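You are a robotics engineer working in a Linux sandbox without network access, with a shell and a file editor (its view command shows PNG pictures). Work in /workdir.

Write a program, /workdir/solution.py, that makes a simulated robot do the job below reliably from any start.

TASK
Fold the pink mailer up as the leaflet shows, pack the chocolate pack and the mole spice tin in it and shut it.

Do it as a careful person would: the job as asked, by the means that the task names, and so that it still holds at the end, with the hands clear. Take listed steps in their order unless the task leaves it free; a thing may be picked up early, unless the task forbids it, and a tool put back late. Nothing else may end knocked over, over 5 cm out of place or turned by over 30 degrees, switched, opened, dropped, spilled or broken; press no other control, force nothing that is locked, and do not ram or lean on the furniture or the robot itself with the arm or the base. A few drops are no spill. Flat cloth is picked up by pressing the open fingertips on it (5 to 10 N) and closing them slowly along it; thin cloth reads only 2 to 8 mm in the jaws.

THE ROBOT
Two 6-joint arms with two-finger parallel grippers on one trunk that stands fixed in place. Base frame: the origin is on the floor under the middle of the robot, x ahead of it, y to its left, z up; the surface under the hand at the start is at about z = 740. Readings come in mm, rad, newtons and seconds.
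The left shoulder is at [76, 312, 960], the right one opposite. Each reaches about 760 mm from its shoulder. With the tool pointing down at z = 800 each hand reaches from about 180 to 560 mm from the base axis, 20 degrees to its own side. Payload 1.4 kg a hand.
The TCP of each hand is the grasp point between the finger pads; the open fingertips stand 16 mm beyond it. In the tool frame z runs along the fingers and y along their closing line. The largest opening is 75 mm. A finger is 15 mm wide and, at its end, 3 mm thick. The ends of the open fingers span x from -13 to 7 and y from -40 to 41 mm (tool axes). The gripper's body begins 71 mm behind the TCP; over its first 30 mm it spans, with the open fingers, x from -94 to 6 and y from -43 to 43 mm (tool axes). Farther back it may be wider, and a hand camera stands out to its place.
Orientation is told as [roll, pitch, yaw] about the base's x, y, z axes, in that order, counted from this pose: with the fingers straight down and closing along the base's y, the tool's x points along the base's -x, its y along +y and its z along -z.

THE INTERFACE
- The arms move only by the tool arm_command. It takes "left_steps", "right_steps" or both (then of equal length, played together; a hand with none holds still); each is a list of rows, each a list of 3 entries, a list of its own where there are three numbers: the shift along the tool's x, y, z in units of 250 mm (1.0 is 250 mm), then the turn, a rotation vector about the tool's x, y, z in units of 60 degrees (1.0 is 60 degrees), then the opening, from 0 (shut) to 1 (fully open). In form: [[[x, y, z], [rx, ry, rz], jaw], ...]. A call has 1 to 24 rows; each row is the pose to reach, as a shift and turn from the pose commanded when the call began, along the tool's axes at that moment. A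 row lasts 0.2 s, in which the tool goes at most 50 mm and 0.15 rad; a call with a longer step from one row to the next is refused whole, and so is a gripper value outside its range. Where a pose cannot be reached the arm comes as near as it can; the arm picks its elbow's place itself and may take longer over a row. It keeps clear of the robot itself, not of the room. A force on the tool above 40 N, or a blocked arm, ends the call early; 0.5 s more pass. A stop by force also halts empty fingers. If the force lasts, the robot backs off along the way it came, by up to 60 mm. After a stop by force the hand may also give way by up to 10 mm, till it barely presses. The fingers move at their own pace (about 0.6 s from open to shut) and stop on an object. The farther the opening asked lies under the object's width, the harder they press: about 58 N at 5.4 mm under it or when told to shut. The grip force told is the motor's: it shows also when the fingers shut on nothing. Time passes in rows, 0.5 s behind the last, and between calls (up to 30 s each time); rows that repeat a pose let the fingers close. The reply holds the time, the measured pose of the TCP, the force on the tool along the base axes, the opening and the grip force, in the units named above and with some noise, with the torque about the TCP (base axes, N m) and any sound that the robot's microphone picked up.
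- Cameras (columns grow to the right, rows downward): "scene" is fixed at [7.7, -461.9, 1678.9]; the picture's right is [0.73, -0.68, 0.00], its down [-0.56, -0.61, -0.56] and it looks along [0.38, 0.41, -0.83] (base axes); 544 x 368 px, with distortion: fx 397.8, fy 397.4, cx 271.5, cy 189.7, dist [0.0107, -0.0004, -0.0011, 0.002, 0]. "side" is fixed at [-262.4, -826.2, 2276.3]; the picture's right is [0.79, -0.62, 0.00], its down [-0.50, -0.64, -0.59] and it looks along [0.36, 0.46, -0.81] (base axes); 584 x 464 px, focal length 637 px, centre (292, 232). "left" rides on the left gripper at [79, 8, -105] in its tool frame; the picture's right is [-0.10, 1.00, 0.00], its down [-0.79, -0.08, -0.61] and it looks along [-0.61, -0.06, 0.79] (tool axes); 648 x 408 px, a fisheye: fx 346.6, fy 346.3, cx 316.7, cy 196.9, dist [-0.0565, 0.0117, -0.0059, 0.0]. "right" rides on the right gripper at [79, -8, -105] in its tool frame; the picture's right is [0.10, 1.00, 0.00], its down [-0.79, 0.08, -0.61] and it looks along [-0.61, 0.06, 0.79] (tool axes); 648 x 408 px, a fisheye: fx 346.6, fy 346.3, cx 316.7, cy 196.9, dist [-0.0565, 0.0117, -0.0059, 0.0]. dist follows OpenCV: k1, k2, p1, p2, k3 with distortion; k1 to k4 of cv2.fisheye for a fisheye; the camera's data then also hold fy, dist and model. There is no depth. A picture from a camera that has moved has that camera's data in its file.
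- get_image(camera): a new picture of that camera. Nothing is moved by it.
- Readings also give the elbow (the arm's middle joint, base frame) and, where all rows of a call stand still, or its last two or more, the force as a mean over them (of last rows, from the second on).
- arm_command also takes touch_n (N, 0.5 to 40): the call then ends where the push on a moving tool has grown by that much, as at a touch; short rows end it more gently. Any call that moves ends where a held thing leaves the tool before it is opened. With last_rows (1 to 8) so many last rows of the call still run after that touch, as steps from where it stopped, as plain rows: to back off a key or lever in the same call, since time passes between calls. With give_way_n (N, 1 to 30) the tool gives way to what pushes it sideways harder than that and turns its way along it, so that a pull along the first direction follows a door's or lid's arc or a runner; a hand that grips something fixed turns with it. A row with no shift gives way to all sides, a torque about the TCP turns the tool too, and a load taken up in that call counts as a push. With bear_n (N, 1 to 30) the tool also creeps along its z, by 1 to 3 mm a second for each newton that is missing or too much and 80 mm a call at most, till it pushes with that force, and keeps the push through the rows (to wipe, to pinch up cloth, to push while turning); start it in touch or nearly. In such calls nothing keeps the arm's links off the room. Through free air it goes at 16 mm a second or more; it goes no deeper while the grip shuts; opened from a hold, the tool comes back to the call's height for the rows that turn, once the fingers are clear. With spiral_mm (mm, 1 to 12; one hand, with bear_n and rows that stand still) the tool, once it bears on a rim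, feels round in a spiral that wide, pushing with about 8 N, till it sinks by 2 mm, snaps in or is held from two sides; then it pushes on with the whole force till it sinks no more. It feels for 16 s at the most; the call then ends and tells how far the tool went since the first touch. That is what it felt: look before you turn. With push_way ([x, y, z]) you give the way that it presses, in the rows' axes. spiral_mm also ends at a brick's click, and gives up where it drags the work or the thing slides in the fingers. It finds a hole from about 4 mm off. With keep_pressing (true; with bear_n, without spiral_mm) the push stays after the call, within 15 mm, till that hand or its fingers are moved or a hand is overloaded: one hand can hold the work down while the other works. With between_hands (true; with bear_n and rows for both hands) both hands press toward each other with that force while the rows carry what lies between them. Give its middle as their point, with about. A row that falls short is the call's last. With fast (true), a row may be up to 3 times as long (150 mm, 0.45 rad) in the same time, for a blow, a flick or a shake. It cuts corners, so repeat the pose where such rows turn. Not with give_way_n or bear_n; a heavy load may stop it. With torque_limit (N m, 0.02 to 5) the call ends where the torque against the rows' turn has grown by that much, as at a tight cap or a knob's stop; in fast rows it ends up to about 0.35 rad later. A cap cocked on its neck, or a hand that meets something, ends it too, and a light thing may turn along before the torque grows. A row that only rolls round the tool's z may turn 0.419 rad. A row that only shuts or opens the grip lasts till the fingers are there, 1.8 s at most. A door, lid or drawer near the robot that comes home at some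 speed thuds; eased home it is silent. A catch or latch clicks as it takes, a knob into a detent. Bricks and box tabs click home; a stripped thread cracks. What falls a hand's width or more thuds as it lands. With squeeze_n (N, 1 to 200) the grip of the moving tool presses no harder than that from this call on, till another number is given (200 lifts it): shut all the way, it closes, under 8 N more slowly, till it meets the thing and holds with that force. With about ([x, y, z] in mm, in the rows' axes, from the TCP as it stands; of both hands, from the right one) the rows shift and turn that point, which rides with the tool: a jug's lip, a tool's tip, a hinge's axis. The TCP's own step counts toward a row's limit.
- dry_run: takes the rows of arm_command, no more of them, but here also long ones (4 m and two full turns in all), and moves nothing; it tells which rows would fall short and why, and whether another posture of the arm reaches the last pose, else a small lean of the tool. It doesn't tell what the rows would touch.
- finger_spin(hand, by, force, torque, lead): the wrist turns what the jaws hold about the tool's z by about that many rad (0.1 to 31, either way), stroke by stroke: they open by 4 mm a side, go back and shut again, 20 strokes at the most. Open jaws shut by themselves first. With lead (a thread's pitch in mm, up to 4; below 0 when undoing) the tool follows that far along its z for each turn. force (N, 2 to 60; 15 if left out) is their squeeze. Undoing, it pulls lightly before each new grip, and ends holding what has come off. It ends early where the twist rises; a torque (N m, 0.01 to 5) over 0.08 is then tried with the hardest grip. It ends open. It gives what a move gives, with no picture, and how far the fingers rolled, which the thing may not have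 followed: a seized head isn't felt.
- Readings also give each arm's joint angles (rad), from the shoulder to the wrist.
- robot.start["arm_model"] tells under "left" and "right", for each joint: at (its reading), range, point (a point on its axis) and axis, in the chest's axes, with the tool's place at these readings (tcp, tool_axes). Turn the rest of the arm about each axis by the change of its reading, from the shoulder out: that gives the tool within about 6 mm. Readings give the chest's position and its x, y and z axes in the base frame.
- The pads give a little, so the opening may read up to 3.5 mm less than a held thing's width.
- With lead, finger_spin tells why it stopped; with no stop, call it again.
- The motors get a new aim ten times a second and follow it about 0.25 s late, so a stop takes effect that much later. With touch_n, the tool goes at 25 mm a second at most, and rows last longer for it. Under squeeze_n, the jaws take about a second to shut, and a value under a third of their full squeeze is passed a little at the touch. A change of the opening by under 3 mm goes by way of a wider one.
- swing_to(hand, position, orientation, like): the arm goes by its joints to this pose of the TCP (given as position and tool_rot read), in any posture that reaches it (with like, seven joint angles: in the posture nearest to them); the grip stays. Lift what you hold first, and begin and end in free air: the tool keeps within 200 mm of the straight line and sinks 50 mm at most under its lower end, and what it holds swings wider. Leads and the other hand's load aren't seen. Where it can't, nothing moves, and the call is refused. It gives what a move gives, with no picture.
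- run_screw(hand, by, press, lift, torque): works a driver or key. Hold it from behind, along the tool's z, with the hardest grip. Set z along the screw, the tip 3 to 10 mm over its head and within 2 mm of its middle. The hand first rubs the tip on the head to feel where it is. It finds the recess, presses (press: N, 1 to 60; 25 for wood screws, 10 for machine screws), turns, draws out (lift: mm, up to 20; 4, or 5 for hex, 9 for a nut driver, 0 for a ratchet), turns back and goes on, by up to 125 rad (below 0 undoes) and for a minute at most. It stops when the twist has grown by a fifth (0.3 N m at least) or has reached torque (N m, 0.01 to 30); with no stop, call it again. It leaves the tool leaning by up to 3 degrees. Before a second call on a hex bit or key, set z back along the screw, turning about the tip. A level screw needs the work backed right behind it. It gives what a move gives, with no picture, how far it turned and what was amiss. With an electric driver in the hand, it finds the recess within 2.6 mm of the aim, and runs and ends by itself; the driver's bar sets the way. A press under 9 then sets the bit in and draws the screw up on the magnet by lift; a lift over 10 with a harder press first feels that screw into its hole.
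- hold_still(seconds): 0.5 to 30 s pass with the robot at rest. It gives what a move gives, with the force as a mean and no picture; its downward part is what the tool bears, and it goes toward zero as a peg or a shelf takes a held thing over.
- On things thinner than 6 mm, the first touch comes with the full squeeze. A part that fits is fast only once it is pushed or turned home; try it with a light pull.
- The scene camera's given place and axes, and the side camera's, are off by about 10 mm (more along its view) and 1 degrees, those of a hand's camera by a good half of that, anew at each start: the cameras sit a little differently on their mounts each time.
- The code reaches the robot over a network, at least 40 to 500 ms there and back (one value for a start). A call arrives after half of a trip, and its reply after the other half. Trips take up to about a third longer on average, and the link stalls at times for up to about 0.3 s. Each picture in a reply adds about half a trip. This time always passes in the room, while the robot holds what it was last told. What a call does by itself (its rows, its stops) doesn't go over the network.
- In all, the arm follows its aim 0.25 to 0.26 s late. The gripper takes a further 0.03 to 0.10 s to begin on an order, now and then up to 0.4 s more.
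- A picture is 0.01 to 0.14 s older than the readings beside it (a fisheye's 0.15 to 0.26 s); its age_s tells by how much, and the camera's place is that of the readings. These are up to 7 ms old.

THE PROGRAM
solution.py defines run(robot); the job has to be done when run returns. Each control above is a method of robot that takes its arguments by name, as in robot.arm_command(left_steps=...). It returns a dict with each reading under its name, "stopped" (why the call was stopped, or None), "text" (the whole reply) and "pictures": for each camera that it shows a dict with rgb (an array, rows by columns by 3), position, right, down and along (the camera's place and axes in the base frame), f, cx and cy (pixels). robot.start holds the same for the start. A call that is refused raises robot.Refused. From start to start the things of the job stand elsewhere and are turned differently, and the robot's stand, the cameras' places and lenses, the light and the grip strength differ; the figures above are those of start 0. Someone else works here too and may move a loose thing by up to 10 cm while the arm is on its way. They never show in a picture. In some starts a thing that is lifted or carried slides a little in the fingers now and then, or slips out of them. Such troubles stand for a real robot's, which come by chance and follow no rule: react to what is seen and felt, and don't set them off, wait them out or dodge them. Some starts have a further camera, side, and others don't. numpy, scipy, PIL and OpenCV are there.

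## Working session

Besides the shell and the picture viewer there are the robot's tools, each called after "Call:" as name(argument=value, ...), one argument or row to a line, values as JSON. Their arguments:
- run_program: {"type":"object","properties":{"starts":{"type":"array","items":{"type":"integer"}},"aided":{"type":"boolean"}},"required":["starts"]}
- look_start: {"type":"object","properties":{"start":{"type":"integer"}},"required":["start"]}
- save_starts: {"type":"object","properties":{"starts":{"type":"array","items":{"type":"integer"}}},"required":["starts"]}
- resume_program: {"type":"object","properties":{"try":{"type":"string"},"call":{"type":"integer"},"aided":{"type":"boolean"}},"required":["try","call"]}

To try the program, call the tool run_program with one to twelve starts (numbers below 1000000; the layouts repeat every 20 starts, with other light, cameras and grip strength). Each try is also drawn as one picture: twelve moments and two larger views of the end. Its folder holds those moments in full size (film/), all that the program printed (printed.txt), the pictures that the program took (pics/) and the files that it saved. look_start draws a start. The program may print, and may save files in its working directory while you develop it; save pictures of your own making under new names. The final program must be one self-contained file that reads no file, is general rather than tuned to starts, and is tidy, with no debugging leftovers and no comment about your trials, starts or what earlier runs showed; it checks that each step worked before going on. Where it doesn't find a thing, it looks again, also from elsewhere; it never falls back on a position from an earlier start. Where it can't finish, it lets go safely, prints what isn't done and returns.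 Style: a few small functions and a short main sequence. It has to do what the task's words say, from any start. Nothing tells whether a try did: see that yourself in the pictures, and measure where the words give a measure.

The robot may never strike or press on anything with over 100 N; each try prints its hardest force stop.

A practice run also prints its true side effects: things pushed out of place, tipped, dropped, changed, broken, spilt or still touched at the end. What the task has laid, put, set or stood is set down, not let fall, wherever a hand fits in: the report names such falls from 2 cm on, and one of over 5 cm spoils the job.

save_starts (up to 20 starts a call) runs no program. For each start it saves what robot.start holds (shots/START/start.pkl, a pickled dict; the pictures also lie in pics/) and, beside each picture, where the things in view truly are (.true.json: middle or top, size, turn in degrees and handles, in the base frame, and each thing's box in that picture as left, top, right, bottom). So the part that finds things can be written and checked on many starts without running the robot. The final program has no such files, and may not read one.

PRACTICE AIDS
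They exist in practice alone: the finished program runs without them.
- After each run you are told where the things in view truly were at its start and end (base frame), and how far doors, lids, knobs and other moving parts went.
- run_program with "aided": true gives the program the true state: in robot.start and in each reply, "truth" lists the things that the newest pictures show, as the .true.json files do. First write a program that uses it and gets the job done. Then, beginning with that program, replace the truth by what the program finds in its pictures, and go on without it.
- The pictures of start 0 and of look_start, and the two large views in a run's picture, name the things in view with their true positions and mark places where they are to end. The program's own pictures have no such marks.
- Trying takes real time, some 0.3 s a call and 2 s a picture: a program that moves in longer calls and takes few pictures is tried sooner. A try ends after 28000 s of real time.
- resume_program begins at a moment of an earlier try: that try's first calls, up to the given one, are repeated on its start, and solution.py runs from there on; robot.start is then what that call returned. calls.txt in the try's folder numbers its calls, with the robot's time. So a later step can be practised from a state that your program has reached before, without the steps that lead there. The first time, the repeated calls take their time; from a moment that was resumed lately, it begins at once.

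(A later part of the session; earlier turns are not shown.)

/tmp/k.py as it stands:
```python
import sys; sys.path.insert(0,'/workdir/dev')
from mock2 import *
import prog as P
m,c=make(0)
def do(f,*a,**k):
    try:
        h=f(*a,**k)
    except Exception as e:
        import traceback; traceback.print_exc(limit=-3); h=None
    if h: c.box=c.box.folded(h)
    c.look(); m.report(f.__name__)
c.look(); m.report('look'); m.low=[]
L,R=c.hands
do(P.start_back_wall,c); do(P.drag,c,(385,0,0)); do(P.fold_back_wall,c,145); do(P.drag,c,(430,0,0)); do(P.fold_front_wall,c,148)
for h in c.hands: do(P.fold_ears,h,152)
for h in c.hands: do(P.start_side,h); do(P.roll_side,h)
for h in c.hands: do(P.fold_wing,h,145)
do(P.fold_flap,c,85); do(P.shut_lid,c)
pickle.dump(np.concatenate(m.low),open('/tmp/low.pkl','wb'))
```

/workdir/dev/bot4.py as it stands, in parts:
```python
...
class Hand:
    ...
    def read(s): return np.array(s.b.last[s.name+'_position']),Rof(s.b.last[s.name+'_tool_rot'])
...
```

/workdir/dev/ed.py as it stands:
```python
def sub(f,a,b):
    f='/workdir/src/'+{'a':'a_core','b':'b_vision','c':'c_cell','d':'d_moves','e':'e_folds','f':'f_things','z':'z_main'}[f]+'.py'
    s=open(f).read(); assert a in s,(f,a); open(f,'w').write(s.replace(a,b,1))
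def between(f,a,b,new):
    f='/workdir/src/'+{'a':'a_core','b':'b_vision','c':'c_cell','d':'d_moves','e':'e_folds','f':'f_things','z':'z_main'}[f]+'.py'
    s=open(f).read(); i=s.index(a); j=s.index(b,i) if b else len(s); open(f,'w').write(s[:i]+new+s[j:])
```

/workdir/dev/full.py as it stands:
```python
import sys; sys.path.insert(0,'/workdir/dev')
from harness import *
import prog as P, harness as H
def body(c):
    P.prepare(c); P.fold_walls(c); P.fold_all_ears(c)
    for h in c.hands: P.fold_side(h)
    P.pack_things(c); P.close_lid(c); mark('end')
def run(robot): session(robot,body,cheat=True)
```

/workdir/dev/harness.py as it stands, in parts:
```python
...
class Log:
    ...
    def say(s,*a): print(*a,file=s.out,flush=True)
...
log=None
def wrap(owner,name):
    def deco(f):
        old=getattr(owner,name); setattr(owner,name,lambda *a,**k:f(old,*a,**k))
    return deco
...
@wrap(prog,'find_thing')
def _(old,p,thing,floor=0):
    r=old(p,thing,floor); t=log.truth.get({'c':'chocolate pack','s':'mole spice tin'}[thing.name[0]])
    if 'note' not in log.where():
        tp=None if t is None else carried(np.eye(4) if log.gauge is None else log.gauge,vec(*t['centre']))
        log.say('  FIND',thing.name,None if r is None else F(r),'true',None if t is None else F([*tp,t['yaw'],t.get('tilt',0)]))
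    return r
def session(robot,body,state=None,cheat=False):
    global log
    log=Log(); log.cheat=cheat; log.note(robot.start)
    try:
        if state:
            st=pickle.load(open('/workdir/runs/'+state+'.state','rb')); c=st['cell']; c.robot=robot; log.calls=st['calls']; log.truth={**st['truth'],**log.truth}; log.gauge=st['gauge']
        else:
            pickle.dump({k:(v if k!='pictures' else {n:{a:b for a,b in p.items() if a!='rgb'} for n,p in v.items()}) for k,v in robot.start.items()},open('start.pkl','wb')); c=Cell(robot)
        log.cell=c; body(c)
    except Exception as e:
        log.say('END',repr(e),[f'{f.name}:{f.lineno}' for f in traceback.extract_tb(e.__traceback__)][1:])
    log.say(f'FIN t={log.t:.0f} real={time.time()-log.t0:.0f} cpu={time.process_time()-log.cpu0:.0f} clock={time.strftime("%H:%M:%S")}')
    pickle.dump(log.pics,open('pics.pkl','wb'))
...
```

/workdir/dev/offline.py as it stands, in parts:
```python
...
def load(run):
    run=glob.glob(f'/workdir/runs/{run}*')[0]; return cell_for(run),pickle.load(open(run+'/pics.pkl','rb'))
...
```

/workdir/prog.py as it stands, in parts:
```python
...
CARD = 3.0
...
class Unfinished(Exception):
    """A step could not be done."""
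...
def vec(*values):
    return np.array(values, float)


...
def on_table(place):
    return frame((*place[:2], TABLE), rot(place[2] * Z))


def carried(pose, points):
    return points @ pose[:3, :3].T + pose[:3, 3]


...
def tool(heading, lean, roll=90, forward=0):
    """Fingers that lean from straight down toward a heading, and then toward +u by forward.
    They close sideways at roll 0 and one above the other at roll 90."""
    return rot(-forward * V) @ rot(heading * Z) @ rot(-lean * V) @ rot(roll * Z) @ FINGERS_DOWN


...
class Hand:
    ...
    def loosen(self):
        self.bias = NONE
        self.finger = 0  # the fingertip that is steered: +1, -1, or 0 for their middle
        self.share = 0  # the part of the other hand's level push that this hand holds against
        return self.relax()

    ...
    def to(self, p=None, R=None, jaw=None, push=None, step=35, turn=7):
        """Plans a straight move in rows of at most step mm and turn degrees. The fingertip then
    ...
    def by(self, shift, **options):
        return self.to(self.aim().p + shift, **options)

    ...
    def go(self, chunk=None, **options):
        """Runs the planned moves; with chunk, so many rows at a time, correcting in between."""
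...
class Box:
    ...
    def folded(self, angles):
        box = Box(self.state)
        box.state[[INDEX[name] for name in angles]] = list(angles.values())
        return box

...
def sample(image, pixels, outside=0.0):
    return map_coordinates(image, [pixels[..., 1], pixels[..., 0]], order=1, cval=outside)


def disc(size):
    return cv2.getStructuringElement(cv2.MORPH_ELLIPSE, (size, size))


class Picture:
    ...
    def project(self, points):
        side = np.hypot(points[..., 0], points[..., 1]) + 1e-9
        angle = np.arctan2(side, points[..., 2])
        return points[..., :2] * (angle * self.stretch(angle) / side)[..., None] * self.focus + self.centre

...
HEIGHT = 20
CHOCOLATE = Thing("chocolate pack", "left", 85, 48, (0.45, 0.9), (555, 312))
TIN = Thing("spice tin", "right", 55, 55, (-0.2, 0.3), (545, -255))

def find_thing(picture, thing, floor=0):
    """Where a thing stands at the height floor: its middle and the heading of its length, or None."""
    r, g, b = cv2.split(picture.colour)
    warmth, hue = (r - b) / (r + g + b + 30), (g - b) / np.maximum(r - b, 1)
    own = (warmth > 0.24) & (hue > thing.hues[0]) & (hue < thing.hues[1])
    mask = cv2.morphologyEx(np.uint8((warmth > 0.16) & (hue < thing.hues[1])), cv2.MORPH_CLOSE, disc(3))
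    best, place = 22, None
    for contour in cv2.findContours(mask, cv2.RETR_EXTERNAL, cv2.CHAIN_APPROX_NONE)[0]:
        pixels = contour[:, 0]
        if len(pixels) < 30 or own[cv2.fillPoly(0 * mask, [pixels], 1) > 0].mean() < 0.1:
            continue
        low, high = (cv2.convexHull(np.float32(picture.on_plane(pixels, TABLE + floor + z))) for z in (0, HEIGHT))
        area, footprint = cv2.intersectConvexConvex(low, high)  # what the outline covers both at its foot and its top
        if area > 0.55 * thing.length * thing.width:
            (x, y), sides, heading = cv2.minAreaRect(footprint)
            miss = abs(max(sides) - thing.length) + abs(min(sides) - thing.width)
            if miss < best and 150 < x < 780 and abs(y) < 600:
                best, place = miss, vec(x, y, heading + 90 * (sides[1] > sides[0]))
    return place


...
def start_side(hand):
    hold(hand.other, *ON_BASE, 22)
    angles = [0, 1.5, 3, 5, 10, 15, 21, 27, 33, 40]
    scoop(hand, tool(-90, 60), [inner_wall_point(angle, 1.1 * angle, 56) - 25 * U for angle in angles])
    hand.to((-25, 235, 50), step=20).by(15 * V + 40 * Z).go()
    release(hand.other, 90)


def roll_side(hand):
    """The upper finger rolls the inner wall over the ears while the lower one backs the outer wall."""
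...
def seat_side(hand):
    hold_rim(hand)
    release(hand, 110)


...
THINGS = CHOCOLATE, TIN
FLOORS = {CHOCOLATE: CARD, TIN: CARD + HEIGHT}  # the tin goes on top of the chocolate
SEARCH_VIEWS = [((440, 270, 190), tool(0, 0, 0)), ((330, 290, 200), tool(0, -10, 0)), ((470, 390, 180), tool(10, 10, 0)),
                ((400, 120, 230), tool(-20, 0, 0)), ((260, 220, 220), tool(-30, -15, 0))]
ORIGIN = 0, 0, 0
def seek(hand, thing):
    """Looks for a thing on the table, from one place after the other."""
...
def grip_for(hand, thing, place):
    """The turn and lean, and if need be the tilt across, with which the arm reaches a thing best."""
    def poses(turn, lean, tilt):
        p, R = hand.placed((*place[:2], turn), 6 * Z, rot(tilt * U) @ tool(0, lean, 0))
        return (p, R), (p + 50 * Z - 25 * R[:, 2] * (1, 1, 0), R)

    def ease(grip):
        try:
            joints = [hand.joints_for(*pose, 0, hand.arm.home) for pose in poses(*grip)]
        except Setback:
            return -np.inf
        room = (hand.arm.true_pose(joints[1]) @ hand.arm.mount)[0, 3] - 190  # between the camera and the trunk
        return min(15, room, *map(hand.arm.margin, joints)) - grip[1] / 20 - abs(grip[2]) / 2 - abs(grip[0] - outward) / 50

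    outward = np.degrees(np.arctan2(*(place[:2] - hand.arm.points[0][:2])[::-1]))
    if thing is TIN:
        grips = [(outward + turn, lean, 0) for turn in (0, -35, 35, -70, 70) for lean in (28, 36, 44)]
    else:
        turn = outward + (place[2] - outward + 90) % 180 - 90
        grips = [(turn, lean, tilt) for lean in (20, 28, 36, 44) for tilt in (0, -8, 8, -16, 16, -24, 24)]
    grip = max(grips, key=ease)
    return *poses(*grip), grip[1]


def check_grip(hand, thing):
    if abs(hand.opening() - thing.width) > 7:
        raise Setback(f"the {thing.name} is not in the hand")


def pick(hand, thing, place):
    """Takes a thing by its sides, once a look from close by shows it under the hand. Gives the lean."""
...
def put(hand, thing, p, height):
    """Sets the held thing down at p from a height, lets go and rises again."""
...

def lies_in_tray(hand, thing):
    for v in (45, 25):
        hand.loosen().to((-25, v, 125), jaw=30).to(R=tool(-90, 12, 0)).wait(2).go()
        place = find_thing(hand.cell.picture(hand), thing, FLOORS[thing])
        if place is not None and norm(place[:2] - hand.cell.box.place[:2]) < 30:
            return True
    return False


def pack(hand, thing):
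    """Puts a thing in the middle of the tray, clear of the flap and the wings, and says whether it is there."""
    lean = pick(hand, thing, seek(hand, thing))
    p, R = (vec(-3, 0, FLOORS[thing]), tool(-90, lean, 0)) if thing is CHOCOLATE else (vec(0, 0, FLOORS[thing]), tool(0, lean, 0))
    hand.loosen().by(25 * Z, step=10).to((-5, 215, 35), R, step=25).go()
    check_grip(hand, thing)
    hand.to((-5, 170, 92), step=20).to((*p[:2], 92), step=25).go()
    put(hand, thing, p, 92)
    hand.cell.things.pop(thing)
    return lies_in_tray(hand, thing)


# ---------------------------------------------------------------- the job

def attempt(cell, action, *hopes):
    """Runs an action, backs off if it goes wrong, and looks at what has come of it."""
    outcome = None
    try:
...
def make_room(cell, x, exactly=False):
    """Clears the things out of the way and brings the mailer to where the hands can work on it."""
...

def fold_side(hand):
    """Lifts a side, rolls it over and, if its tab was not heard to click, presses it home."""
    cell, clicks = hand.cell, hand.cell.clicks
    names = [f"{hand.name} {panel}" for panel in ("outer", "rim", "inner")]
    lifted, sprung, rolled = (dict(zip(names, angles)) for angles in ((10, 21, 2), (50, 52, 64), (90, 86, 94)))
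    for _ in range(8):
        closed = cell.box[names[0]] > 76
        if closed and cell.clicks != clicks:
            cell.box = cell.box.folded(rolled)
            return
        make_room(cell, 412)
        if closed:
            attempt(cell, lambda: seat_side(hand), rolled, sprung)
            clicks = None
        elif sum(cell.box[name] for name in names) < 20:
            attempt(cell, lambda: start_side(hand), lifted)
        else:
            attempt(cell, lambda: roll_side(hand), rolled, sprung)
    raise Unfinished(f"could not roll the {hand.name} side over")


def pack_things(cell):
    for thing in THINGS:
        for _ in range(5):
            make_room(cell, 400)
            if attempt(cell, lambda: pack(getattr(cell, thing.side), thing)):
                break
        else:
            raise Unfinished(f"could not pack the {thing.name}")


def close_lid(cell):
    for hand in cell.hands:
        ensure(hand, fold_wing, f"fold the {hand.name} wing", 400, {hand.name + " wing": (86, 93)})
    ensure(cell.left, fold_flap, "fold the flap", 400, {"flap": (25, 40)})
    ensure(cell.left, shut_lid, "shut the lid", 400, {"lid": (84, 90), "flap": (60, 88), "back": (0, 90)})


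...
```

View /tmp/m.png

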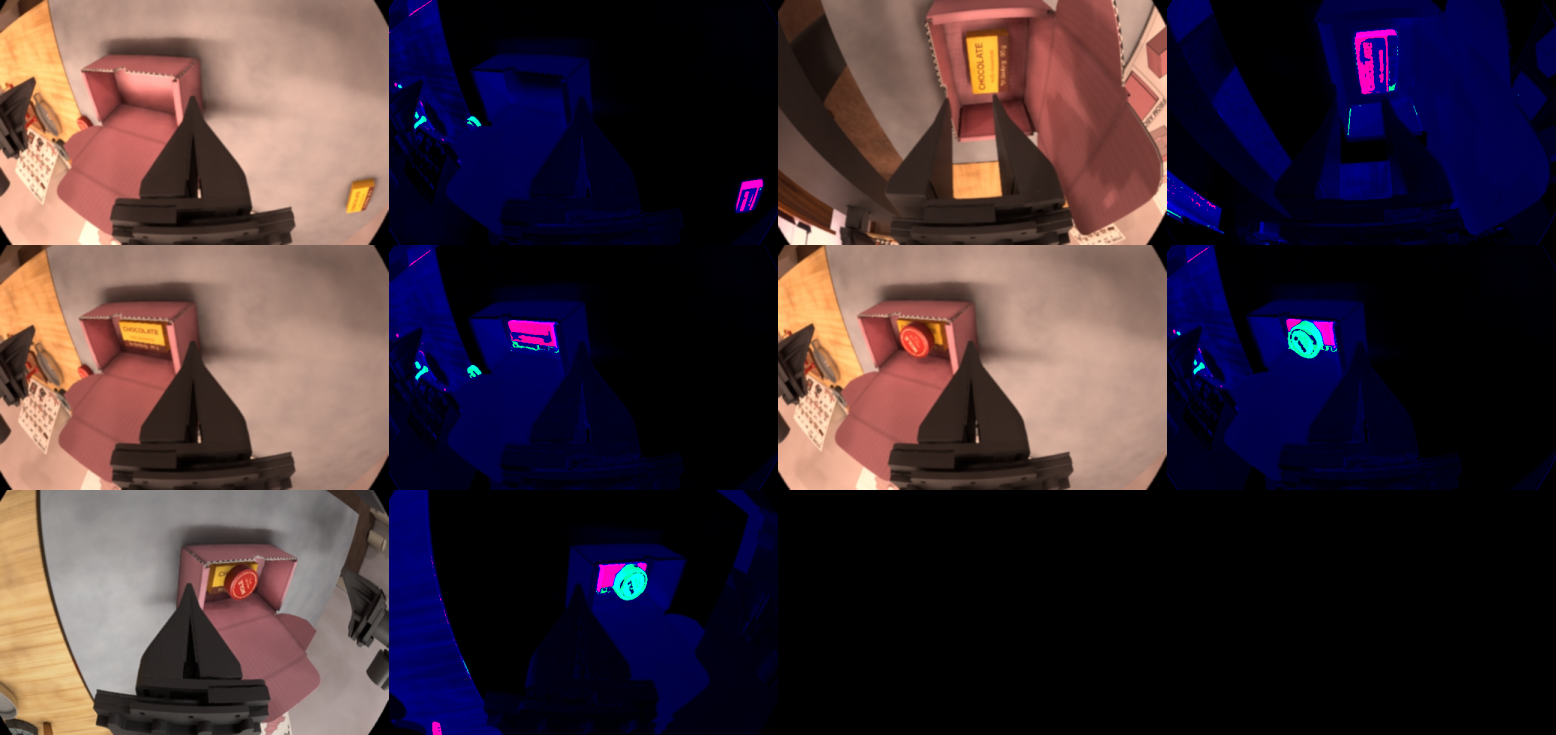

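```bash
cd /workdir; cat > /tmp/e.py <<'E'
import sys; sys.path.insert(0,'dev')
from ed import *
between('b','def find_thing(','    best, place = 22','''def colours_of(picture, thing):
    """The pixels that have a thing's own colour, and those that may belong to it."""
    r, g, b = cv2.split(picture.colour)
    warmth, hue = (r - b) / (r + g + b + 30), (g - b) / np.maximum(r - b, 1)
    own = (warmth > 0.24) & (hue > thing.hues[0]) & (hue < thing.hues[1])
    return np.float32(own), cv2.morphologyEx(np.uint8((warmth > 0.16) & (hue < thing.hues[1])), cv2.MORPH_CLOSE, disc(3))


def find_thing(picture, thing):
    """Where a thing lies on the table: its middle and the heading of its length, or None."""
    own, mask = colours_of(picture, thing)
''')
sub('b','TABLE + floor + z','TABLE + z')
sub('f','((400, 120, 230), tool(-20, 0, 0))','((390, 170, 250), tool(-20, 0, 0))')
sub('f','''FLOORS = {CHOCOLATE: CARD, TIN: CARD + HEIGHT}  # the tin goes on top of the chocolate
''','''# Where each goes, and its heading and tilt, which keep the wrist off the lid. The tin lies on the chocolate.
BERTHS = {CHOCOLATE: (vec(10, 0, CARD + 5), -90, 13), TIN: (vec(4, 0, CARD + HEIGHT), 0, 0)}
''')
sub('f','for lean in (28, 36, 44)]','for lean in (36, 44)]')
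between('f','def lies_in_tray(',None,'''def pack(hand, thing):
    """Puts a thing in the middle of the tray, clear of where the flap and the wings will come."""
    p, heading, tilt = BERTHS[thing]
    lean = pick(hand, thing, seek(hand, thing))
    hand.loosen().by(25 * Z, step=10).to((-5, 215, 35), tool(heading, lean, 0, tilt), step=25).go()
    check_grip(hand, thing)
    hand.to((-5, 170, 95), step=20).to((*p[:2], 95), step=25).go()
    put(hand, thing, p, 95)


def lies_in_tray(cell, thing):
    """Whether the last pictures show enough of a thing's colour inside the tray."""
    grid = np.mgrid[-46:47:2, -72:73:2, 1:2].reshape(3, -1).T * vec(1, 1, BERTHS[thing][0][2] + HEIGHT)
    points = carried(on_table(cell.box.place), grid)
    return any(sample(colours_of(picture, thing)[0], picture.project(carried(inv(picture.pose), points))).mean() > 0.06
               for picture in cell.pictures)
''')
between('z','def fold_side(','def close_lid','''def fold_side(hand):
    """Lifts a side, rolls it over and presses it home, twice if its tab was not heard to click."""
    cell, clicks, presses = hand.cell, hand.cell.clicks, 0
    names = [f"{hand.name} {panel}" for panel in ("outer", "rim", "inner")]
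    lifted, sprung, rolled = (dict(zip(names, angles)) for angles in ((10, 21, 2), (50, 52, 64), (90, 90, 90)))
    for _ in range(10):
        closed = cell.box[names[0]] > 76
        if closed and presses > (cell.clicks == clicks):
            cell.box = cell.box.folded(rolled)
            return
        make_room(cell, 412)
        presses = presses + 1 if closed else 0
        if closed:
            attempt(cell, lambda: seat_side(hand), rolled, sprung)
        elif sum(cell.box[name] for name in names) < 20:
            attempt(cell, lambda: start_side(hand), lifted)
        else:
            attempt(cell, lambda: roll_side(hand), rolled, sprung)
    raise Unfinished(f"could not roll the {hand.name} side over")


def pack_things(cell):
    for thing in THINGS:
        for _ in range(5):
            make_room(cell, 400)
            attempt(cell, lambda: pack(getattr(cell, thing.side), thing))
            if lies_in_tray(cell, thing):
                del cell.things[thing]
                break
        else:
            raise Unfinished(f"could not pack the {thing.name}")


''')
s=open('dev/harness.py').read()
s=s.replace("def _(old,p,thing,floor=0):\n    r=old(p,thing,floor)","def _(old,p,thing):\n    r=old(p,thing)")
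s=s.replace("def session(","""@wrap(prog,'lies_in_tray')
def _(old,c,thing):
    r=old(c,thing); log.say('  INTRAY',thing.name,r); return r
def session(""")
open('dev/harness.py','w').write(s)
E
python3 /tmp/e.py; ./build.sh; cp dev/full.py solution.py
cat > /tmp/v.py <<'E'
import sys; sys.path.insert(0,'/workdir/dev')
from offline import *
c,L=load('072_start2'); ims=[]
for e in L:
    if e['where'].startswith('measure'):
        p=picture(c,e); grid = np.mgrid[-46:47:2, -72:73:2, 1:2].reshape(3, -1).T
        print(e['call'],[round(sample(colours_of(p,t)[0],p.project(carried(inv(p.pose)@on_table(e['place']),grid*vec(1,1,BERTHS[t][0][2]+20)))).mean(),3) for t in THINGS])
E
python3 /tmp/v.py | head -6; python3 dev/k.py | head -60
```

```text
395 [np.float32(0.0), np.float32(0.0)]
396 [np.float32(0.0), np.float32(0.0)]
416 [np.float32(0.205), np.float32(0.021)]
417 [np.float32(0.247), np.float32(0.022)]
437 [np.float32(0.095), np.float32(0.222)]
438 [np.float32(0.107), np.float32(0.231)]
== start_back_wall l t=44 calls=19
== fold_back_wall l t=87 calls=38
   fold_walls>fold_back_wall>hold rj5/other:14
   fold_walls>fold_back_wall>swing_back_wall lfing-/left wing:-11 lfing+/left wing:-9 lrail/leaflet:8
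== start_front_wall l t=137 calls=60
   fold_walls>start_front_wall>hold rj5/flap:1
   fold_walls>start_front_wall>raise_ear lfing+/left inner:2
   fold_walls>start_front_wall>fold ltip-/other:10
   fold_walls>start_front_wall>release rj5/flap:1
== fold_front_wall l t=175 calls=77
   fold_walls>fold_front_wall>hold rj5/flap:-25 rrail/flap:-2 rrack/lid:-2 rrack/back:-1 rrail/lid:-1
   fold_walls>fold_front_wall>swing_front_wall lfing+/left front ear:-4 lfing-/left front ear:-4
   fold_walls>fold_front_wall>release rj5/flap:-24 rrack/lid:-2 rrack/back:-1 rrail/lid:-1
   fold_walls>look>rest rrail/flap:-2
== fold_ears l t=225 calls=104
   fold_all_ears>fold_ears>fold_ear lrack/left wing:-4 lrail/left wing:-0 lfing-/left back ear:-0 lfing+/left back ear:-0 lfing+/left front ear:2
== fold_ears r t=276 calls=131
   fold_all_ears>fold_ears>fold_ear rrack/right wing:-4 rrail/right wing:-0 rfing+/right back ear:-0 rfing-/right back ear:-0 rfing-/right front ear:2
== start_side t=302 calls=142
== roll_side t=362 calls=178
   roll_side>swing_back_wall>fold lfing-/left wing:-1 lfing+/left wing:-0
   roll_side>swing_front_wall lrail/left inner:-1
   roll_side>swing_front_wall>fold lrail/left inner:0
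   roll_side>reach lfing+/left inner:-1 lfing-/left inner:-1
   roll_side>lock_side lfing-/front:-10 lfing-/left front ear:-7 lfing+/left front ear:2 lj5/other:13
   roll_side>release rj5/other:13
== drag t=376 calls=184
   drag lrail/left inner:-10 lrack/left inner:-4 lrail/left wing:-2 lrail/lid:-2 lrail/front:2
== roll_again t=433 calls=218
   roll_side>swing_back_wall>fold lfing-/left wing:-1 lfing+/left wing:-0
   roll_side>swing_front_wall lcam/body:4
   roll_side>reach lfing+/left inner:-6 lfing-/left inner:-5 lfing+/left rim:-5 lfing+/left outer:1
   roll_side>lock_side lfing-/left inner:-11 lfing-/front:-10 lfing+/left inner:-9 lfing-/left front ear:-7 lfing+/left outer:-3 lfing+/left rim:-1 lfing+/left front ear:2 lj5/other:12
   roll_side>release rj5/other:13
== seat_side t=445 calls=225
== drag t=459 calls=231
== start_side t=485 calls=242
   start_side>hold lrail/left inner:2 lrail/left rim:2
   start_side>release lrail/left inner:2 lrail/left rim:2
== roll_side t=524 calls=265
   roll_side>hold lrail/left inner:2 lrail/left rim:2
   roll_side>reach rfing+/right inner:-1 rfing-/right inner:-1
   roll_side>lock_side rfing+/front:-10 rfing+/right front ear:-7 rfing-/right front ear:2 rj5/other:12
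   roll_side>release lrail/left inner:2 lrail/left rim:2 lj5/other:13
== drag t=534 calls=271
   drag rrail/right inner:-10 rrack/right inner:-4 rrail/right wing:-2 rrail/lid:-2
== roll_again t=570 calls=292
   roll_side>hold lrail/left inner:2 lrail/left rim:2
   roll_side>reach rfing-/right inner:-6 rfing+/right inner:-6 rfing-/right rim:-5 rfing-/right outer:0
   roll_side>lock_side rfing+/right inner:-11 rfing+/front:-10 rfing-/right inner:-10 rfing+/right front ear:-7 rfing-/right outer:-3 rfing-/right rim:-1 rfing-/right front ear:2 rj5/other:12
   roll_side>release lrail/left inner:2 lrail/left rim:2 lj5/other:13
== seat_side t=582 calls=299
== drag t=592 calls=305
== fold_wing l t=626 calls=321
   close_lid>fold_wing rfing-/flap:-10
== fold_wing r t=662 calls=337
   close_lid>fold_wing lfing+/flap:-10
== fold_flap l t=694 calls=350
   close_lid>fold_flap lfing+/flap:-1
== shut_lid l t=732 calls=366
```

Call:
run_program(
  starts=[3,4,5,6,8,10],
  aided=true,
)

```text
start 3: the program ran to its end; ended at 947 s after 527 calls; force stops 0; side effects: none; picture: runs/075_start3/film.png
truly, at the start (base frame, mm): pink mailer middle [392.0, -38.0, 741.0], turned -129.0 degrees; chocolate pack middle [357.0, 235.0, 750.0], turned 42.0 degrees; pink mailer inside top [396.0, -41.0, 743.0], turned -129.0 degrees; mole spice tin middle [637.0, -273.0, 750.0], turned -164.0 degrees; pink mailer right inner wall middle [274.0, -185.0, 741.0], turned to -0.0 degrees (shut 90.0, open 0.0); pink mailer right wall top middle [295.0, -159.0, 741.0], turned to -0.0 degrees (shut 90.0, open 0.0); pink mailer right lid wing middle [457.0, -220.0, 741.0], turned to 0.0 degrees (shut 90.0, open 0.0); pink mailer right back ear middle [388.0, -173.0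, 741.0], turned to 0.0 degrees (shut 90.0, open 0.0); pink mailer right outer wall middle [317.0, -132.0, 741.0], turned to -0.0 degrees (shut 90.0, open 0.0)
truly, at the end (base frame, mm): pink mailer middle [416.0, -2.0, 741.0], turned -91.0 degrees; chocolate pack middle [420.0, -1.0, 753.0], turned -92.0 degrees; pink mailer inside top [420.0, -2.0, 743.0], turned -91.0 degrees; mole spice tin middle [414.0, 0.0, 773.0], turned -168.0 degrees; pink mailer left wall top middle [417.0, 83.0, 804.0], turned to 93.5 degrees (shut 90.0, open 0.0); pink mailer right wall top middle [414.0, -87.0, 804.0], turned to 93.9 degrees (shut 90.0, open 0.0); pink mailer left front ear middle [385.0, 83.0, 773.0], turned to 89.4 degrees (shut 90.0, open 0.0); pink mailer right front ear middle [382.0, -87.0, 773.0], turned to 89.4 degrees (shut 90.0, open 0.0); pink mailer left outer wall middle [417.0, 86.0, 773.0], turned to 89.6 degrees (shut 90.0, open 0.0); pink mailer right outer wall middle [414.0, -91.0, 773.0], turned to 89.6 degrees (shut 90.0, open 0.0); pink mailer left lid wing middle [418.0, 73.0, 779.0], turned to 93.7 degrees (shut 90.0, open 0.0); pink mailer left inner wall middle [417.0, 79.0, 773.0], turned to 85.8 degrees (shut 90.0, open 0.0); pink mailer right lid wing middle [416.0, -78.0, 779.0], turned to 93.1 degrees (shut 90.0, open 0.0); pink mailer right inner wall middle [414.0, -84.0, 773.0], turned to 85.4 degrees (shut 90.0, open 0.0); pink mailer left back ear middle [445.0, 82.0, 771.0], turned to 89.5 degrees (shut 90.0, open 0.0); pink mailer right back ear middle [442.0, -88.0, 771.0], turned to 89.5 degrees (shut 90.0, open 0.0)
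truly, parts that move: pink mailer right inner wall turns from 90 (shut) to 0 (open) degrees: -0 at the start, -0 to 98.1 on the way, 85.4 at the end; pink mailer right wall top turns from 90 (shut) to 0 (open) degrees: -0 at the start, -0 to 96.5 on the way, 93.9 at the end; pink mailer right lid wing turns from 90 (shut) to 0 (open) degrees: 0 at the start, 0 to 160.4 on the way, 93.1 at the end; pink mailer right back ear turns from 90 (shut) to 0 (open) degrees: 0 at the start, -10.5 to 161.2 on the way, 89.5 at the end; pink mailer right outer wall turns from 90 (shut) to 0 (open) degrees: -0 at the start, -0 to 90.6 on the way, 89.6 at the end; pink mailer right front ear turns from 90 (shut) to 0 (open) degrees: -0 at the start, -27.9 to 159.5 on the way, 89.4 at the end; pink mailer left front ear turns from 90 (shut) to 0 (open) degrees: -0 at the start, -27.1 to 156 on the way, 89.4 at the end; pink mailer front wall turns from 90 (shut) to 0 (open) degrees: 0 at the start, 0 to 146.5 on the way, 85 at the end

start 4: the program ran to its end; ended at 945 s after 523 calls; force stops 0; side effects: none; picture: runs/075_start4/film.png
truly, at the start (base frame, mm): pink mailer middle [348.0, -1.0, 741.0], turned -100.0 degrees; chocolate pack middle [493.0, 284.0, 750.0], turned 46.0 degrees; pink mailer inside top [352.0, -2.0, 743.0], turned -100.0 degrees; mole spice tin middle [489.0, -240.0, 750.0], turned -161.0 degrees; pink mailer right wall top middle [323.0, -154.0, 741.0], turned to -0.0 degrees (shut 90.0, open 0.0); pink mailer right outer wall middle [329.0, -119.0, 741.0], turned to -0.0 degrees (shut 90.0, open 0.0); pink mailer right inner wall middle [317.0, -187.0, 741.0], turned to -0.0 degrees (shut 90.0, open 0.0); pink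 mailer right back ear middle [411.0, -120.0, 741.0], turned to 0.0 degrees (shut 90.0, open 0.0); pink mailer right front ear middle [250.0, -93.0, 741.0], turned to -0.0 degrees (shut 90.0, open 0.0); pink mailer right lid wing middle [494.0, -127.0, 741.0], turned to 0.0 degrees (shut 90.0, open 0.0); pink mailer back wall middle [430.0, -15.0, 741.0], turned to -0.0 degrees (shut 90.0, open 0.0); pink mailer front wall middle [267.0, 13.0, 741.0], turned to 0.0 degrees (shut 90.0, open 0.0); pink mailer lid middle [511.0, -28.0, 741.0], turned to -0.0 degrees (shut 90.0, open 0.0); pink mailer tuck flap middle [587.0, -41.0, 741.0], turned to -0.0 degrees (shut 90.0, open 0.0); pink mailer left back ear middle [447.0, 92.0, 741.0], turned to 0.0 degrees (shut 90.0, open 0.0); pink mailer left outer wall middle [368.0, 117.0, 741.0], turned to -0.0 degrees (shut 90.0, open 0.0)
truly, at the end (base frame, mm): pink mailer middle [408.0, 2.0, 741.0], turned -90.0 degrees; pink mailer inside top [412.0, 2.0, 743.0], turned -90.0 degrees; mole spice tin middle [412.0, 4.0, 773.0], turned -175.0 degrees; pink mailer left wall top middle [408.0, 88.0, 804.0], turned to 93.0 degrees (shut 90.0, open 0.0); pink mailer right wall top middle [407.0, -83.0, 804.0], turned to 93.8 degrees (shut 90.0, open 0.0); pink mailer left front ear middle [377.0, 88.0, 773.0], turned to 89.4 degrees (shut 90.0, open 0.0); pink mailer right front ear middle [375.0, -82.0, 773.0], turned to 89.4 degrees (shut 90.0, open 0.0); pink mailer left outer wall middle [408.0, 91.0, 773.0], turned to 89.6 degrees (shut 90.0, open 0.0); pink mailer left lid wing middle [410.0, 79.0, 779.0], turned to 91.6 degrees (shut 90.0, open 0.0); pink mailer right outer wall middle [407.0, -86.0, 773.0], turned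 to 89.6 degrees (shut 90.0, open 0.0); pink mailer left inner wall middle [408.0, 84.0, 773.0], turned to 86.3 degrees (shut 90.0, open 0.0); pink mailer right lid wing middle [408.0, -74.0, 779.0], turned to 92.1 degrees (shut 90.0, open 0.0); pink mailer right inner wall middle [407.0, -79.0, 773.0], turned to 85.5 degrees (shut 90.0, open 0.0); pink mailer left back ear middle [436.0, 87.0, 771.0], turned to 89.5 degrees (shut 90.0, open 0.0); pink mailer right back ear middle [435.0, -83.0, 771.0], turned to 89.5 degrees (shut 90.0, open 0.0); pink mailer lid middle [408.0, 2.0, 802.0], turned to 91.4 degrees (shut 90.0, open 0.0)
truly, parts that move: pink mailer right wall top turns from 90 (shut) to 0 (open) degrees: -0 at the start, -0 to 95 on the way, 93.8 at the end; pink mailer right outer wall turns from 90 (shut) to 0 (open) degrees: -0 at the start, -0.1 to 90.5 on the way, 89.6 at the end; pink mailer right inner wall turns from 90 (shut) to 0 (open) degrees: -0 at the start, -0 to 110.9 on the way, 85.5 at the end; pink mailer right back ear turns from 90 (shut) to 0 (open) degrees: 0 at the start, -10.1 to 160.7 on the way, 89.5 at the end; pink mailer right front ear turns from 90 (shut) to 0 (open) degrees: -0 at the start, -25.8 to 158.8 on the way, 89.4 at the end; pink mailer right lid wing turns from 90 (shut) to 0 (open) degrees: 0 at the start, 0 to 160.4 on the way, 92.1 at the end; pink mailer back wall turns from 90 (shut) to 0 (open) degrees: -0 at the start, -0 to 145.1 on the way, 91.2 at the end; pink mailer front wall turns from 90 (shut) to 0 (open) degrees: 0 at the start, 0 to 145.8 on the way, 85 at the end

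start 5: the program ran to its end; ended at 1090 s after 614 calls; force stops 2, the hardest at 49 N; side effects: none; picture: runs/075_start5/film.png
truly, at the start (base frame, mm): pink mailer middle [377.0, 174.0, 741.0], turned -125.0 degrees; chocolate pack middle [672.0, 305.0, 750.0], turned 140.0 degrees; pink mailer inside top [380.0, 172.0, 743.0], turned -125.0 degrees; mole spice tin middle [556.0, -166.0, 750.0], turned 67.0 degrees; pink mailer front wall middle [309.0, 222.0, 741.0], turned to 0.0 degrees (shut 90.0, open 0.0); pink mailer left front ear middle [372.0, 309.0, 741.0], turned to -0.0 degrees (shut 90.0, open 0.0); pink mailer right front ear middle [248.0, 133.0, 741.0], turned to -0.0 degrees (shut 90.0, open 0.0); pink mailer left outer wall middle [446.0, 273.0, 741.0], turned to -0.0 degrees (shut 90.0, open 0.0); pink mailer left wall top middle [466.0, 301.0, 741.0], turned to -0.0 degrees (shut 90.0, open 0.0); pink mailer right outer wall middle [308.0, 76.0, 741.0], turned to -0.0 degrees (shut 90.0, open 0.0); pink mailer back wall middle [445.0, 126.0, 741.0], turned to -0.0 degrees (shut 90.0, open 0.0); pink mailer left inner wall middle [485.0, 329.0, 741.0], turned to -0.0 degrees (shut 90.0, open 0.0); pink mailer left back ear middle [505.0, 216.0, 741.0], turned to 0.0 degrees (shut 90.0, open 0.0); pink mailer right wall top middle [288.0, 47.0, 741.0], turned to -0.0 degrees (shut 90.0, open 0.0); masa trough middle [581.0, -582.0, 752.0], turned -82.0 degrees; pink mailer right back ear middle [382.0, 39.0, 741.0], turned to 0.0 degrees (shut 90.0, open 0.0)
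truly, at the end (base frame, mm): pink mailer middle [423.0, -11.0, 741.0], turned -117.0 degrees; chocolate pack middle [445.0, -25.0, 753.0], turned 63.0 degrees; pink mailer inside top [426.0, -12.0, 743.0], turned -117.0 degrees; mole spice tin middle [386.0, -24.0, 762.0], turned -19.0 degrees; pink mailer right lid wing middle [432.0, -110.0, 856.0], turned to 71.2 degrees (shut 90.0, open 0.0); pink mailer right wall top middle [384.0, -88.0, 806.0], turned to 66.7 degrees (shut 90.0, open 0.0); pink mailer right outer wall middle [383.0, -90.0, 773.0], turned to 88.5 degrees (shut 90.0, open 0.0); pink mailer right front ear middle [353.0, -71.0, 775.0], turned to 89.1 degrees (shut 90.0, open 0.0); pink mailer right inner wall middle [391.0, -73.0, 780.0], turned to 87.5 degrees (shut 90.0, open 0.0); pink mailer right back ear middle [416.0, -103.0, 776.0], turned to 89.1 degrees (shut 90.0, open 0.0); pink mailer left front ear middle [429.0, 81.0, 775.0], turned to 90.9 degrees (shut 90.0, open 0.0); pink mailer left inner wall middle [470.0, 84.0, 805.0], turned to 67.4 degrees (shut 90.0, open 0.0); pink mailer front wall middle [371.0, 15.0, 772.0], turned to 78.9 degrees (shut 90.0, open 0.0); pink mailer left wall top middle [483.0, 109.0, 789.0], turned to 43.6 degrees (shut 90.0, open 0.0); pink mailer tuck flap middle [476.0, -37.0, 915.0], turned to 70.7 degrees (shut 90.0, open 0.0); pink mailer lid middle [489.0, -44.0, 852.0], turned to 0.5 degrees (shut 90.0, open 0.0)
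truly, parts that move: pink mailer front wall turns from 90 (shut) to 0 (open) degrees: 0 at the start, 0 to 146.8 on the way, 78.9 at the end; pink mailer left front ear turns from 90 (shut) to 0 (open) degrees: -0 at the start, -24.2 to 159.9 on the way, 90.9 at the end; pink mailer right front ear turns from 90 (shut) to 0 (open) degrees: -0 at the start, -27.9 to 159.8 on the way, 89.1 at the end; pink mailer left outer wall turns from 90 (shut) to 0 (open) degrees: -0 at the start, -1.5 to 90.4 on the way, 44 at the end; pink mailer left wall top turns from 90 (shut) to 0 (open) degrees: -0 at the start, -0 to 97.7 on the way, 43.6 at the end; pink mailer right outer wall turns from 90 (shut) to 0 (open) degrees: -0 at the start, -0 to 90.5 on the way, 88.5 at the end; pink mailer back wall turns from 90 (shut) to 0 (open) degrees: -0 at the start, -0 to 145.6 on the way, 78.3 at the end; pink mailer left inner wall turns from 90 (shut) to 0 (open) degrees: -0 at the start, -0 to 109.1 on the way, 67.4 at the end

start 6: the program ran to its end; ended at 1100 s after 575 calls; force stops 1, the hardest at 40 N; side effects: none; picture: runs/075_start6/film.png
truly, at the start (base frame, mm): pink mailer middle [286.0, 159.0, 741.0], turned -81.0 degrees; chocolate pack middle [521.0, 312.0, 750.0], turned -81.0 degrees; pink mailer inside top [290.0, 159.0, 743.0], turned -81.0 degrees; mole spice tin middle [430.0, -193.0, 750.0], turned 107.0 degrees; pink mailer right wall top middle [310.0, 6.0, 742.0], turned to 0.0 degrees (shut 90.0, open 0.0); pink mailer right inner wall middle [315.0, -28.0, 742.0], turned to 0.0 degrees (shut 90.0, open 0.0); pink mailer right outer wall middle [305.0, 40.0, 742.0], turned to 0.0 degrees (shut 90.0, open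 0.0); pink mailer right front ear middle [222.0, 40.0, 742.0], turned to 0.0 degrees (shut 90.0, open 0.0); pink mailer right back ear middle [383.0, 65.0, 741.0], turned to 0.0 degrees (shut 90.0, open 0.0); pink mailer left outer wall middle [268.0, 277.0, 742.0], turned to 0.0 degrees (shut 90.0, open 0.0); pink mailer left back ear middle [350.0, 277.0, 741.0], turned to 0.0 degrees (shut 90.0, open 0.0); pink mailer left wall top middle [262.0, 312.0, 742.0], turned to -0.0 degrees (shut 90.0, open 0.0); pink mailer left inner wall middle [257.0, 345.0, 742.0], turned to 0.0 degrees (shut 90.0, open 0.0); pink mailer front wall middle [205.0, 146.0, 741.0], turned to 0.0 degrees (shut 90.0, open 0.0); pink mailer left front ear middle [189.0, 252.0, 741.0], turned to -0.0 degrees (shut 90.0, open 0.0); pink mailer back wall middle [368.0, 171.0, 741.0], turned to -0.0 degrees (shut 90.0, open 0.0)
truly, at the end (base frame, mm): pink mailer middle [393.0, -4.0, 741.0], turned -92.0 degrees; chocolate pack middle [402.0, 1.0, 753.0], turned -92.0 degrees; pink mailer inside top [397.0, -4.0, 743.0], turned -92.0 degrees; mole spice tin middle [393.0, -3.0, 773.0], turned 84.0 degrees; pink mailer left wall top middle [396.0, 81.0, 804.0], turned to 93.2 degrees (shut 90.0, open 0.0); pink mailer right wall top middle [390.0, -89.0, 804.0], turned to 93.8 degrees (shut 90.0, open 0.0); pink mailer left front ear middle [364.0, 82.0, 773.0], turned to 89.4 degrees (shut 90.0, open 0.0); pink mailer right front ear middle [359.0, -88.0, 773.0], turned to 89.7 degrees (shut 90.0, open 0.0); pink mailer left outer wall middle [396.0, 85.0, 773.0], turned to 89.6 degrees (shut 90.0, open 0.0); pink mailer right outer wall middle [390.0, -92.0, 773.0], turned to 89.6 degrees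 (shut 90.0, open 0.0); pink mailer left lid wing middle [397.0, 72.0, 779.0], turned to 94.1 degrees (shut 90.0, open 0.0); pink mailer right lid wing middle [392.0, -80.0, 779.0], turned to 92.6 degrees (shut 90.0, open 0.0); pink mailer left inner wall middle [396.0, 78.0, 773.0], turned to 86.2 degrees (shut 90.0, open 0.0); pink mailer right inner wall middle [391.0, -85.0, 773.0], turned to 85.5 degrees (shut 90.0, open 0.0); pink mailer left back ear middle [424.0, 81.0, 771.0], turned to 89.5 degrees (shut 90.0, open 0.0); pink mailer right back ear middle [419.0, -90.0, 771.0], turned to 89.5 degrees (shut 90.0, open 0.0)
truly, parts that move: pink mailer right wall top turns from 90 (shut) to 0 (open) degrees: 0 at the start, 0 to 97.4 on the way, 93.8 at the end; pink mailer right inner wall turns from 90 (shut) to 0 (open) degrees: 0 at the start, 0 to 110.4 on the way, 85.5 at the end; pink mailer right outer wall turns from 90 (shut) to 0 (open) degrees: 0 at the start, 0 to 90.6 on the way, 89.6 at the end; pink mailer right front ear turns from 90 (shut) to 0 (open) degrees: 0 at the start, -23.7 to 162.8 on the way, 89.7 at the end; pink mailer right back ear turns from 90 (shut) to 0 (open) degrees: 0 at the start, -10.7 to 159.7 on the way, 89.5 at the end; pink mailer left outer wall turns from 90 (shut) to 0 (open) degrees: 0 at the start, -1.4 to 90.6 on the way, 89.6 at the end; pink mailer left back ear turns from 90 (shut) to 0 (open) degrees: 0 at the start, -24.8 to 156.1 on the way, 89.5 at the end; pink mailer left wall top turns from 90 (shut) to 0 (open) degrees: -0 at the start, -0 to 97.9 on the way, 93.2 at the end

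start 8: the program ran to its end; ended at 979 s after 527 calls; force stops 1, the hardest at 40 N; side effects: none; picture: runs/075_start8/film.png
truly, at the start (base frame, mm): pink mailer middle [275.0, 62.0, 741.0], turned -75.0 degrees; chocolate pack middle [454.0, 324.0, 750.0], turned -133.0 degrees; pink mailer inside top [279.0, 63.0, 743.0], turned -75.0 degrees; mole spice tin middle [499.0, -179.0, 750.0], turned 165.0 degrees; pink mailer right outer wall middle [307.0, -54.0, 741.0], turned to -0.0 degrees (shut 90.0, open 0.0); pink mailer right front ear middle [225.0, -63.0, 741.0], turned to -0.0 degrees (shut 90.0, open 0.0); pink mailer right wall top middle [316.0, -87.0, 741.0], turned to -0.0 degrees (shut 90.0, open 0.0); pink mailer right inner wall middle [325.0, -120.0, 741.0], turned to -0.0 degrees (shut 90.0, open 0.0); pink mailer front wall middle [196.0, 41.0, 741.0], turned to 0.0 degrees (shut 90.0, open 0.0); pink mailer right back ear middle [382.0, -20.0, 741.0], turned to 0.0 degrees (shut 90.0, open 0.0); pink mailer back wall middle [356.0, 84.0, 741.0], turned to -0.0 degrees (shut 90.0, open 0.0); pink mailer right lid wing middle [460.0, 9.0, 741.0], turned to 0.0 degrees (shut 90.0, open 0.0); pink mailer left front ear middle [169.0, 145.0, 741.0], turned to -0.0 degrees (shut 90.0, open 0.0); pink mailer lid middle [434.0, 105.0, 741.0], turned to -0.0 degrees (shut 90.0, open 0.0); pink mailer left outer wall middle [244.0, 178.0, 741.0], turned to -0.0 degrees (shut 90.0, open 0.0); pink mailer left back ear middle [326.0, 187.0, 741.0], turned to 0.0 degrees (shut 90.0, open 0.0)
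truly, at the end (base frame, mm): pink mailer middle [404.0, 14.0, 741.0], turned -88.0 degrees; chocolate pack middle [411.0, 14.0, 753.0], turned 91.0 degrees; mole spice tin middle [409.0, 16.0, 773.0], turned 148.0 degrees; pink mailer right wall top middle [406.0, -71.0, 804.0], turned to 93.9 degrees (shut 90.0, open 0.0); pink mailer left wall top middle [401.0, 99.0, 804.0], turned to 92.4 degrees (shut 90.0, open 0.0); pink mailer right front ear middle [374.0, -72.0, 773.0], turned to 89.6 degrees (shut 90.0, open 0.0); pink mailer left front ear middle [369.0, 98.0, 773.0], turned to 89.4 degrees (shut 90.0, open 0.0); pink mailer right outer wall middle [406.0, -74.0, 773.0], turned to 89.6 degrees (shut 90.0, open 0.0); pink mailer left outer wall middle [401.0, 103.0, 773.0], turned to 89.6 degrees (shut 90.0, open 0.0); pink mailer right lid wing middle [407.0, -63.0, 779.0], turned to 89.0 degrees (shut 90.0, open 0.0); pink mailer left lid wing middle [403.0, 91.0, 779.0], turned to 91.1 degrees (shut 90.0, open 0.0); pink mailer right inner wall middle [406.0, -67.0, 773.0], turned to 85.4 degrees (shut 90.0, open 0.0); pink mailer left inner wall middle [401.0, 96.0, 774.0], turned to 87.0 degrees (shut 90.0, open 0.0); pink mailer left back ear middle [429.0, 100.0, 771.0], turned to 89.5 degrees (shut 90.0, open 0.0); pink mailer lid middle [404.0, 14.0, 802.0], turned to 91.4 degrees (shut 90.0, open 0.0); pink mailer front wall middle [349.0, 13.0, 773.0], turned to 85.0 degrees (shut 90.0, open 0.0)
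truly, parts that move: pink mailer right outer wall turns from 90 (shut) to 0 (open) degrees: -0 at the start, -0 to 90.6 on the way, 89.6 at the end; pink mailer right front ear turns from 90 (shut) to 0 (open) degrees: -0 at the start, -27.6 to 159.2 on the way, 89.6 at the end; pink mailer right wall top turns from 90 (shut) to 0 (open) degrees: -0 at the start, -0 to 94.8 on the way, 93.9 at the end; pink mailer right inner wall turns from 90 (shut) to 0 (open) degrees: -0 at the start, -0.1 to 110.4 on the way, 85.4 at the end; pink mailer front wall turns from 90 (shut) to 0 (open) degrees: 0 at the start, 0 to 146.4 on the way, 85 at the end; pink mailer right back ear turns from 90 (shut) to 0 (open) degrees: 0 at the start, -9.9 to 162.7 on the way, 89.6 at the end; pink mailer back wall turns from 90 (shut) to 0 (open) degrees: -0 at the start, -0 to 144.9 on the way, 91.2 at the end; pink mailer right lid wing turns from 90 (shut) to 0 (open) degrees: 0 at the start, 0 to 157.6 on the way, 89 at the end

start 10: the program ran to its end; ended at 973 s after 529 calls; force stops 0; side effects: none; picture: runs/075_start10/film.png
truly, at the start (base frame, mm): pink mailer middle [401.0, 97.0, 741.0], turned -104.0 degrees; chocolate pack middle [565.0, 362.0, 750.0], turned 110.0 degrees; pink mailer inside top [405.0, 96.0, 743.0], turned -104.0 degrees; mole spice tin middle [466.0, -138.0, 750.0], turned -64.0 degrees; masa trough middle [631.0, -582.0, 752.0], turned -82.0 degrees; pink mailer left inner wall middle [447.0, 280.0, 741.0], turned to -0.0 degrees (shut 90.0, open 0.0); pink mailer right inner wall middle [355.0, -87.0, 741.0], turned to -0.0 degrees (shut 90.0, open 0.0); pink mailer left front ear middle [348.0, 221.0, 741.0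], turned to -0.0 degrees (shut 90.0, open 0.0); pink mailer left wall top middle [439.0, 247.0, 741.0], turned to -0.0 degrees (shut 90.0, open 0.0)
truly, at the end (base frame, mm): pink mailer middle [397.0, 5.0, 741.0], turned -90.0 degrees; chocolate pack middle [406.0, 4.0, 753.0], turned 90.0 degrees; pink mailer inside top [401.0, 5.0, 743.0], turned -90.0 degrees; mole spice tin middle [398.0, 8.0, 773.0], turned -91.0 degrees; pink mailer left wall top middle [398.0, 91.0, 804.0], turned to 93.5 degrees (shut 90.0, open 0.0); pink mailer right wall top middle [397.0, -80.0, 804.0], turned to 93.9 degrees (shut 90.0, open 0.0); pink mailer left front ear middle [366.0, 91.0, 773.0], turned to 89.4 degrees (shut 90.0, open 0.0); pink mailer right front ear middle [365.0, -80.0, 773.0], turned to 89.4 degrees (shut 90.0, open 0.0); pink mailer left outer wall middle [398.0, 94.0, 773.0], turned to 89.6 degrees (shut 90.0, open 0.0); pink mailer left lid wing middle [399.0, 82.0, 779.0], turned to 91.7 degrees (shut 90.0, open 0.0); pink mailer right outer wall middle [397.0, -83.0, 773.0], turned to 89.6 degrees (shut 90.0, open 0.0); pink mailer left inner wall middle [398.0, 87.0, 773.0], turned to 85.8 degrees (shut 90.0, open 0.0); pink mailer right lid wing middle [398.0, -71.0, 779.0], turned to 90.8 degrees (shut 90.0, open 0.0); pink mailer right inner wall middle [397.0, -76.0, 773.0], turned to 85.4 degrees (shut 90.0, open 0.0); pink mailer left back ear middle [426.0, 90.0, 771.0], turned to 89.5 degrees (shut 90.0, open 0.0); pink mailer right back ear middle [425.0, -80.0, 771.0], turned to 89.5 degrees (shut 90.0, open 0.0)
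truly, parts that move: pink mailer left inner wall turns from 90 (shut) to 0 (open) degrees: -0 at the start, -0.1 to 97.3 on the way, 85.8 at the end; pink mailer right inner wall turns from 90 (shut) to 0 (open) degrees: -0 at the start, -0 to 110.4 on the way, 85.4 at the end; pink mailer left front ear turns from 90 (shut) to 0 (open) degrees: -0 at the start, -26 to 156.8 on the way, 89.4 at the end; pink mailer left wall top turns from 90 (shut) to 0 (open) degrees: -0 at the start, -0 to 97 on the way, 93.5 at the end; pink mailer front wall turns from 90 (shut) to 0 (open) degrees: 0 at the start, 0 to 145.8 on the way, 85 at the end; pink mailer left outer wall turns from 90 (shut) to 0 (open) degrees: -0 at the start, -2.4 to 90.6 on the way, 89.6 at the end; pink mailer right wall top turns from 90 (shut) to 0 (open) degrees: -0 at the start, -0 to 96.5 on the way, 93.9 at the end; pink mailer right front ear turns from 90 (shut) to 0 (open) degrees: -0 at the start, -25.9 to 157.7 on the way, 89.4 at the end
```

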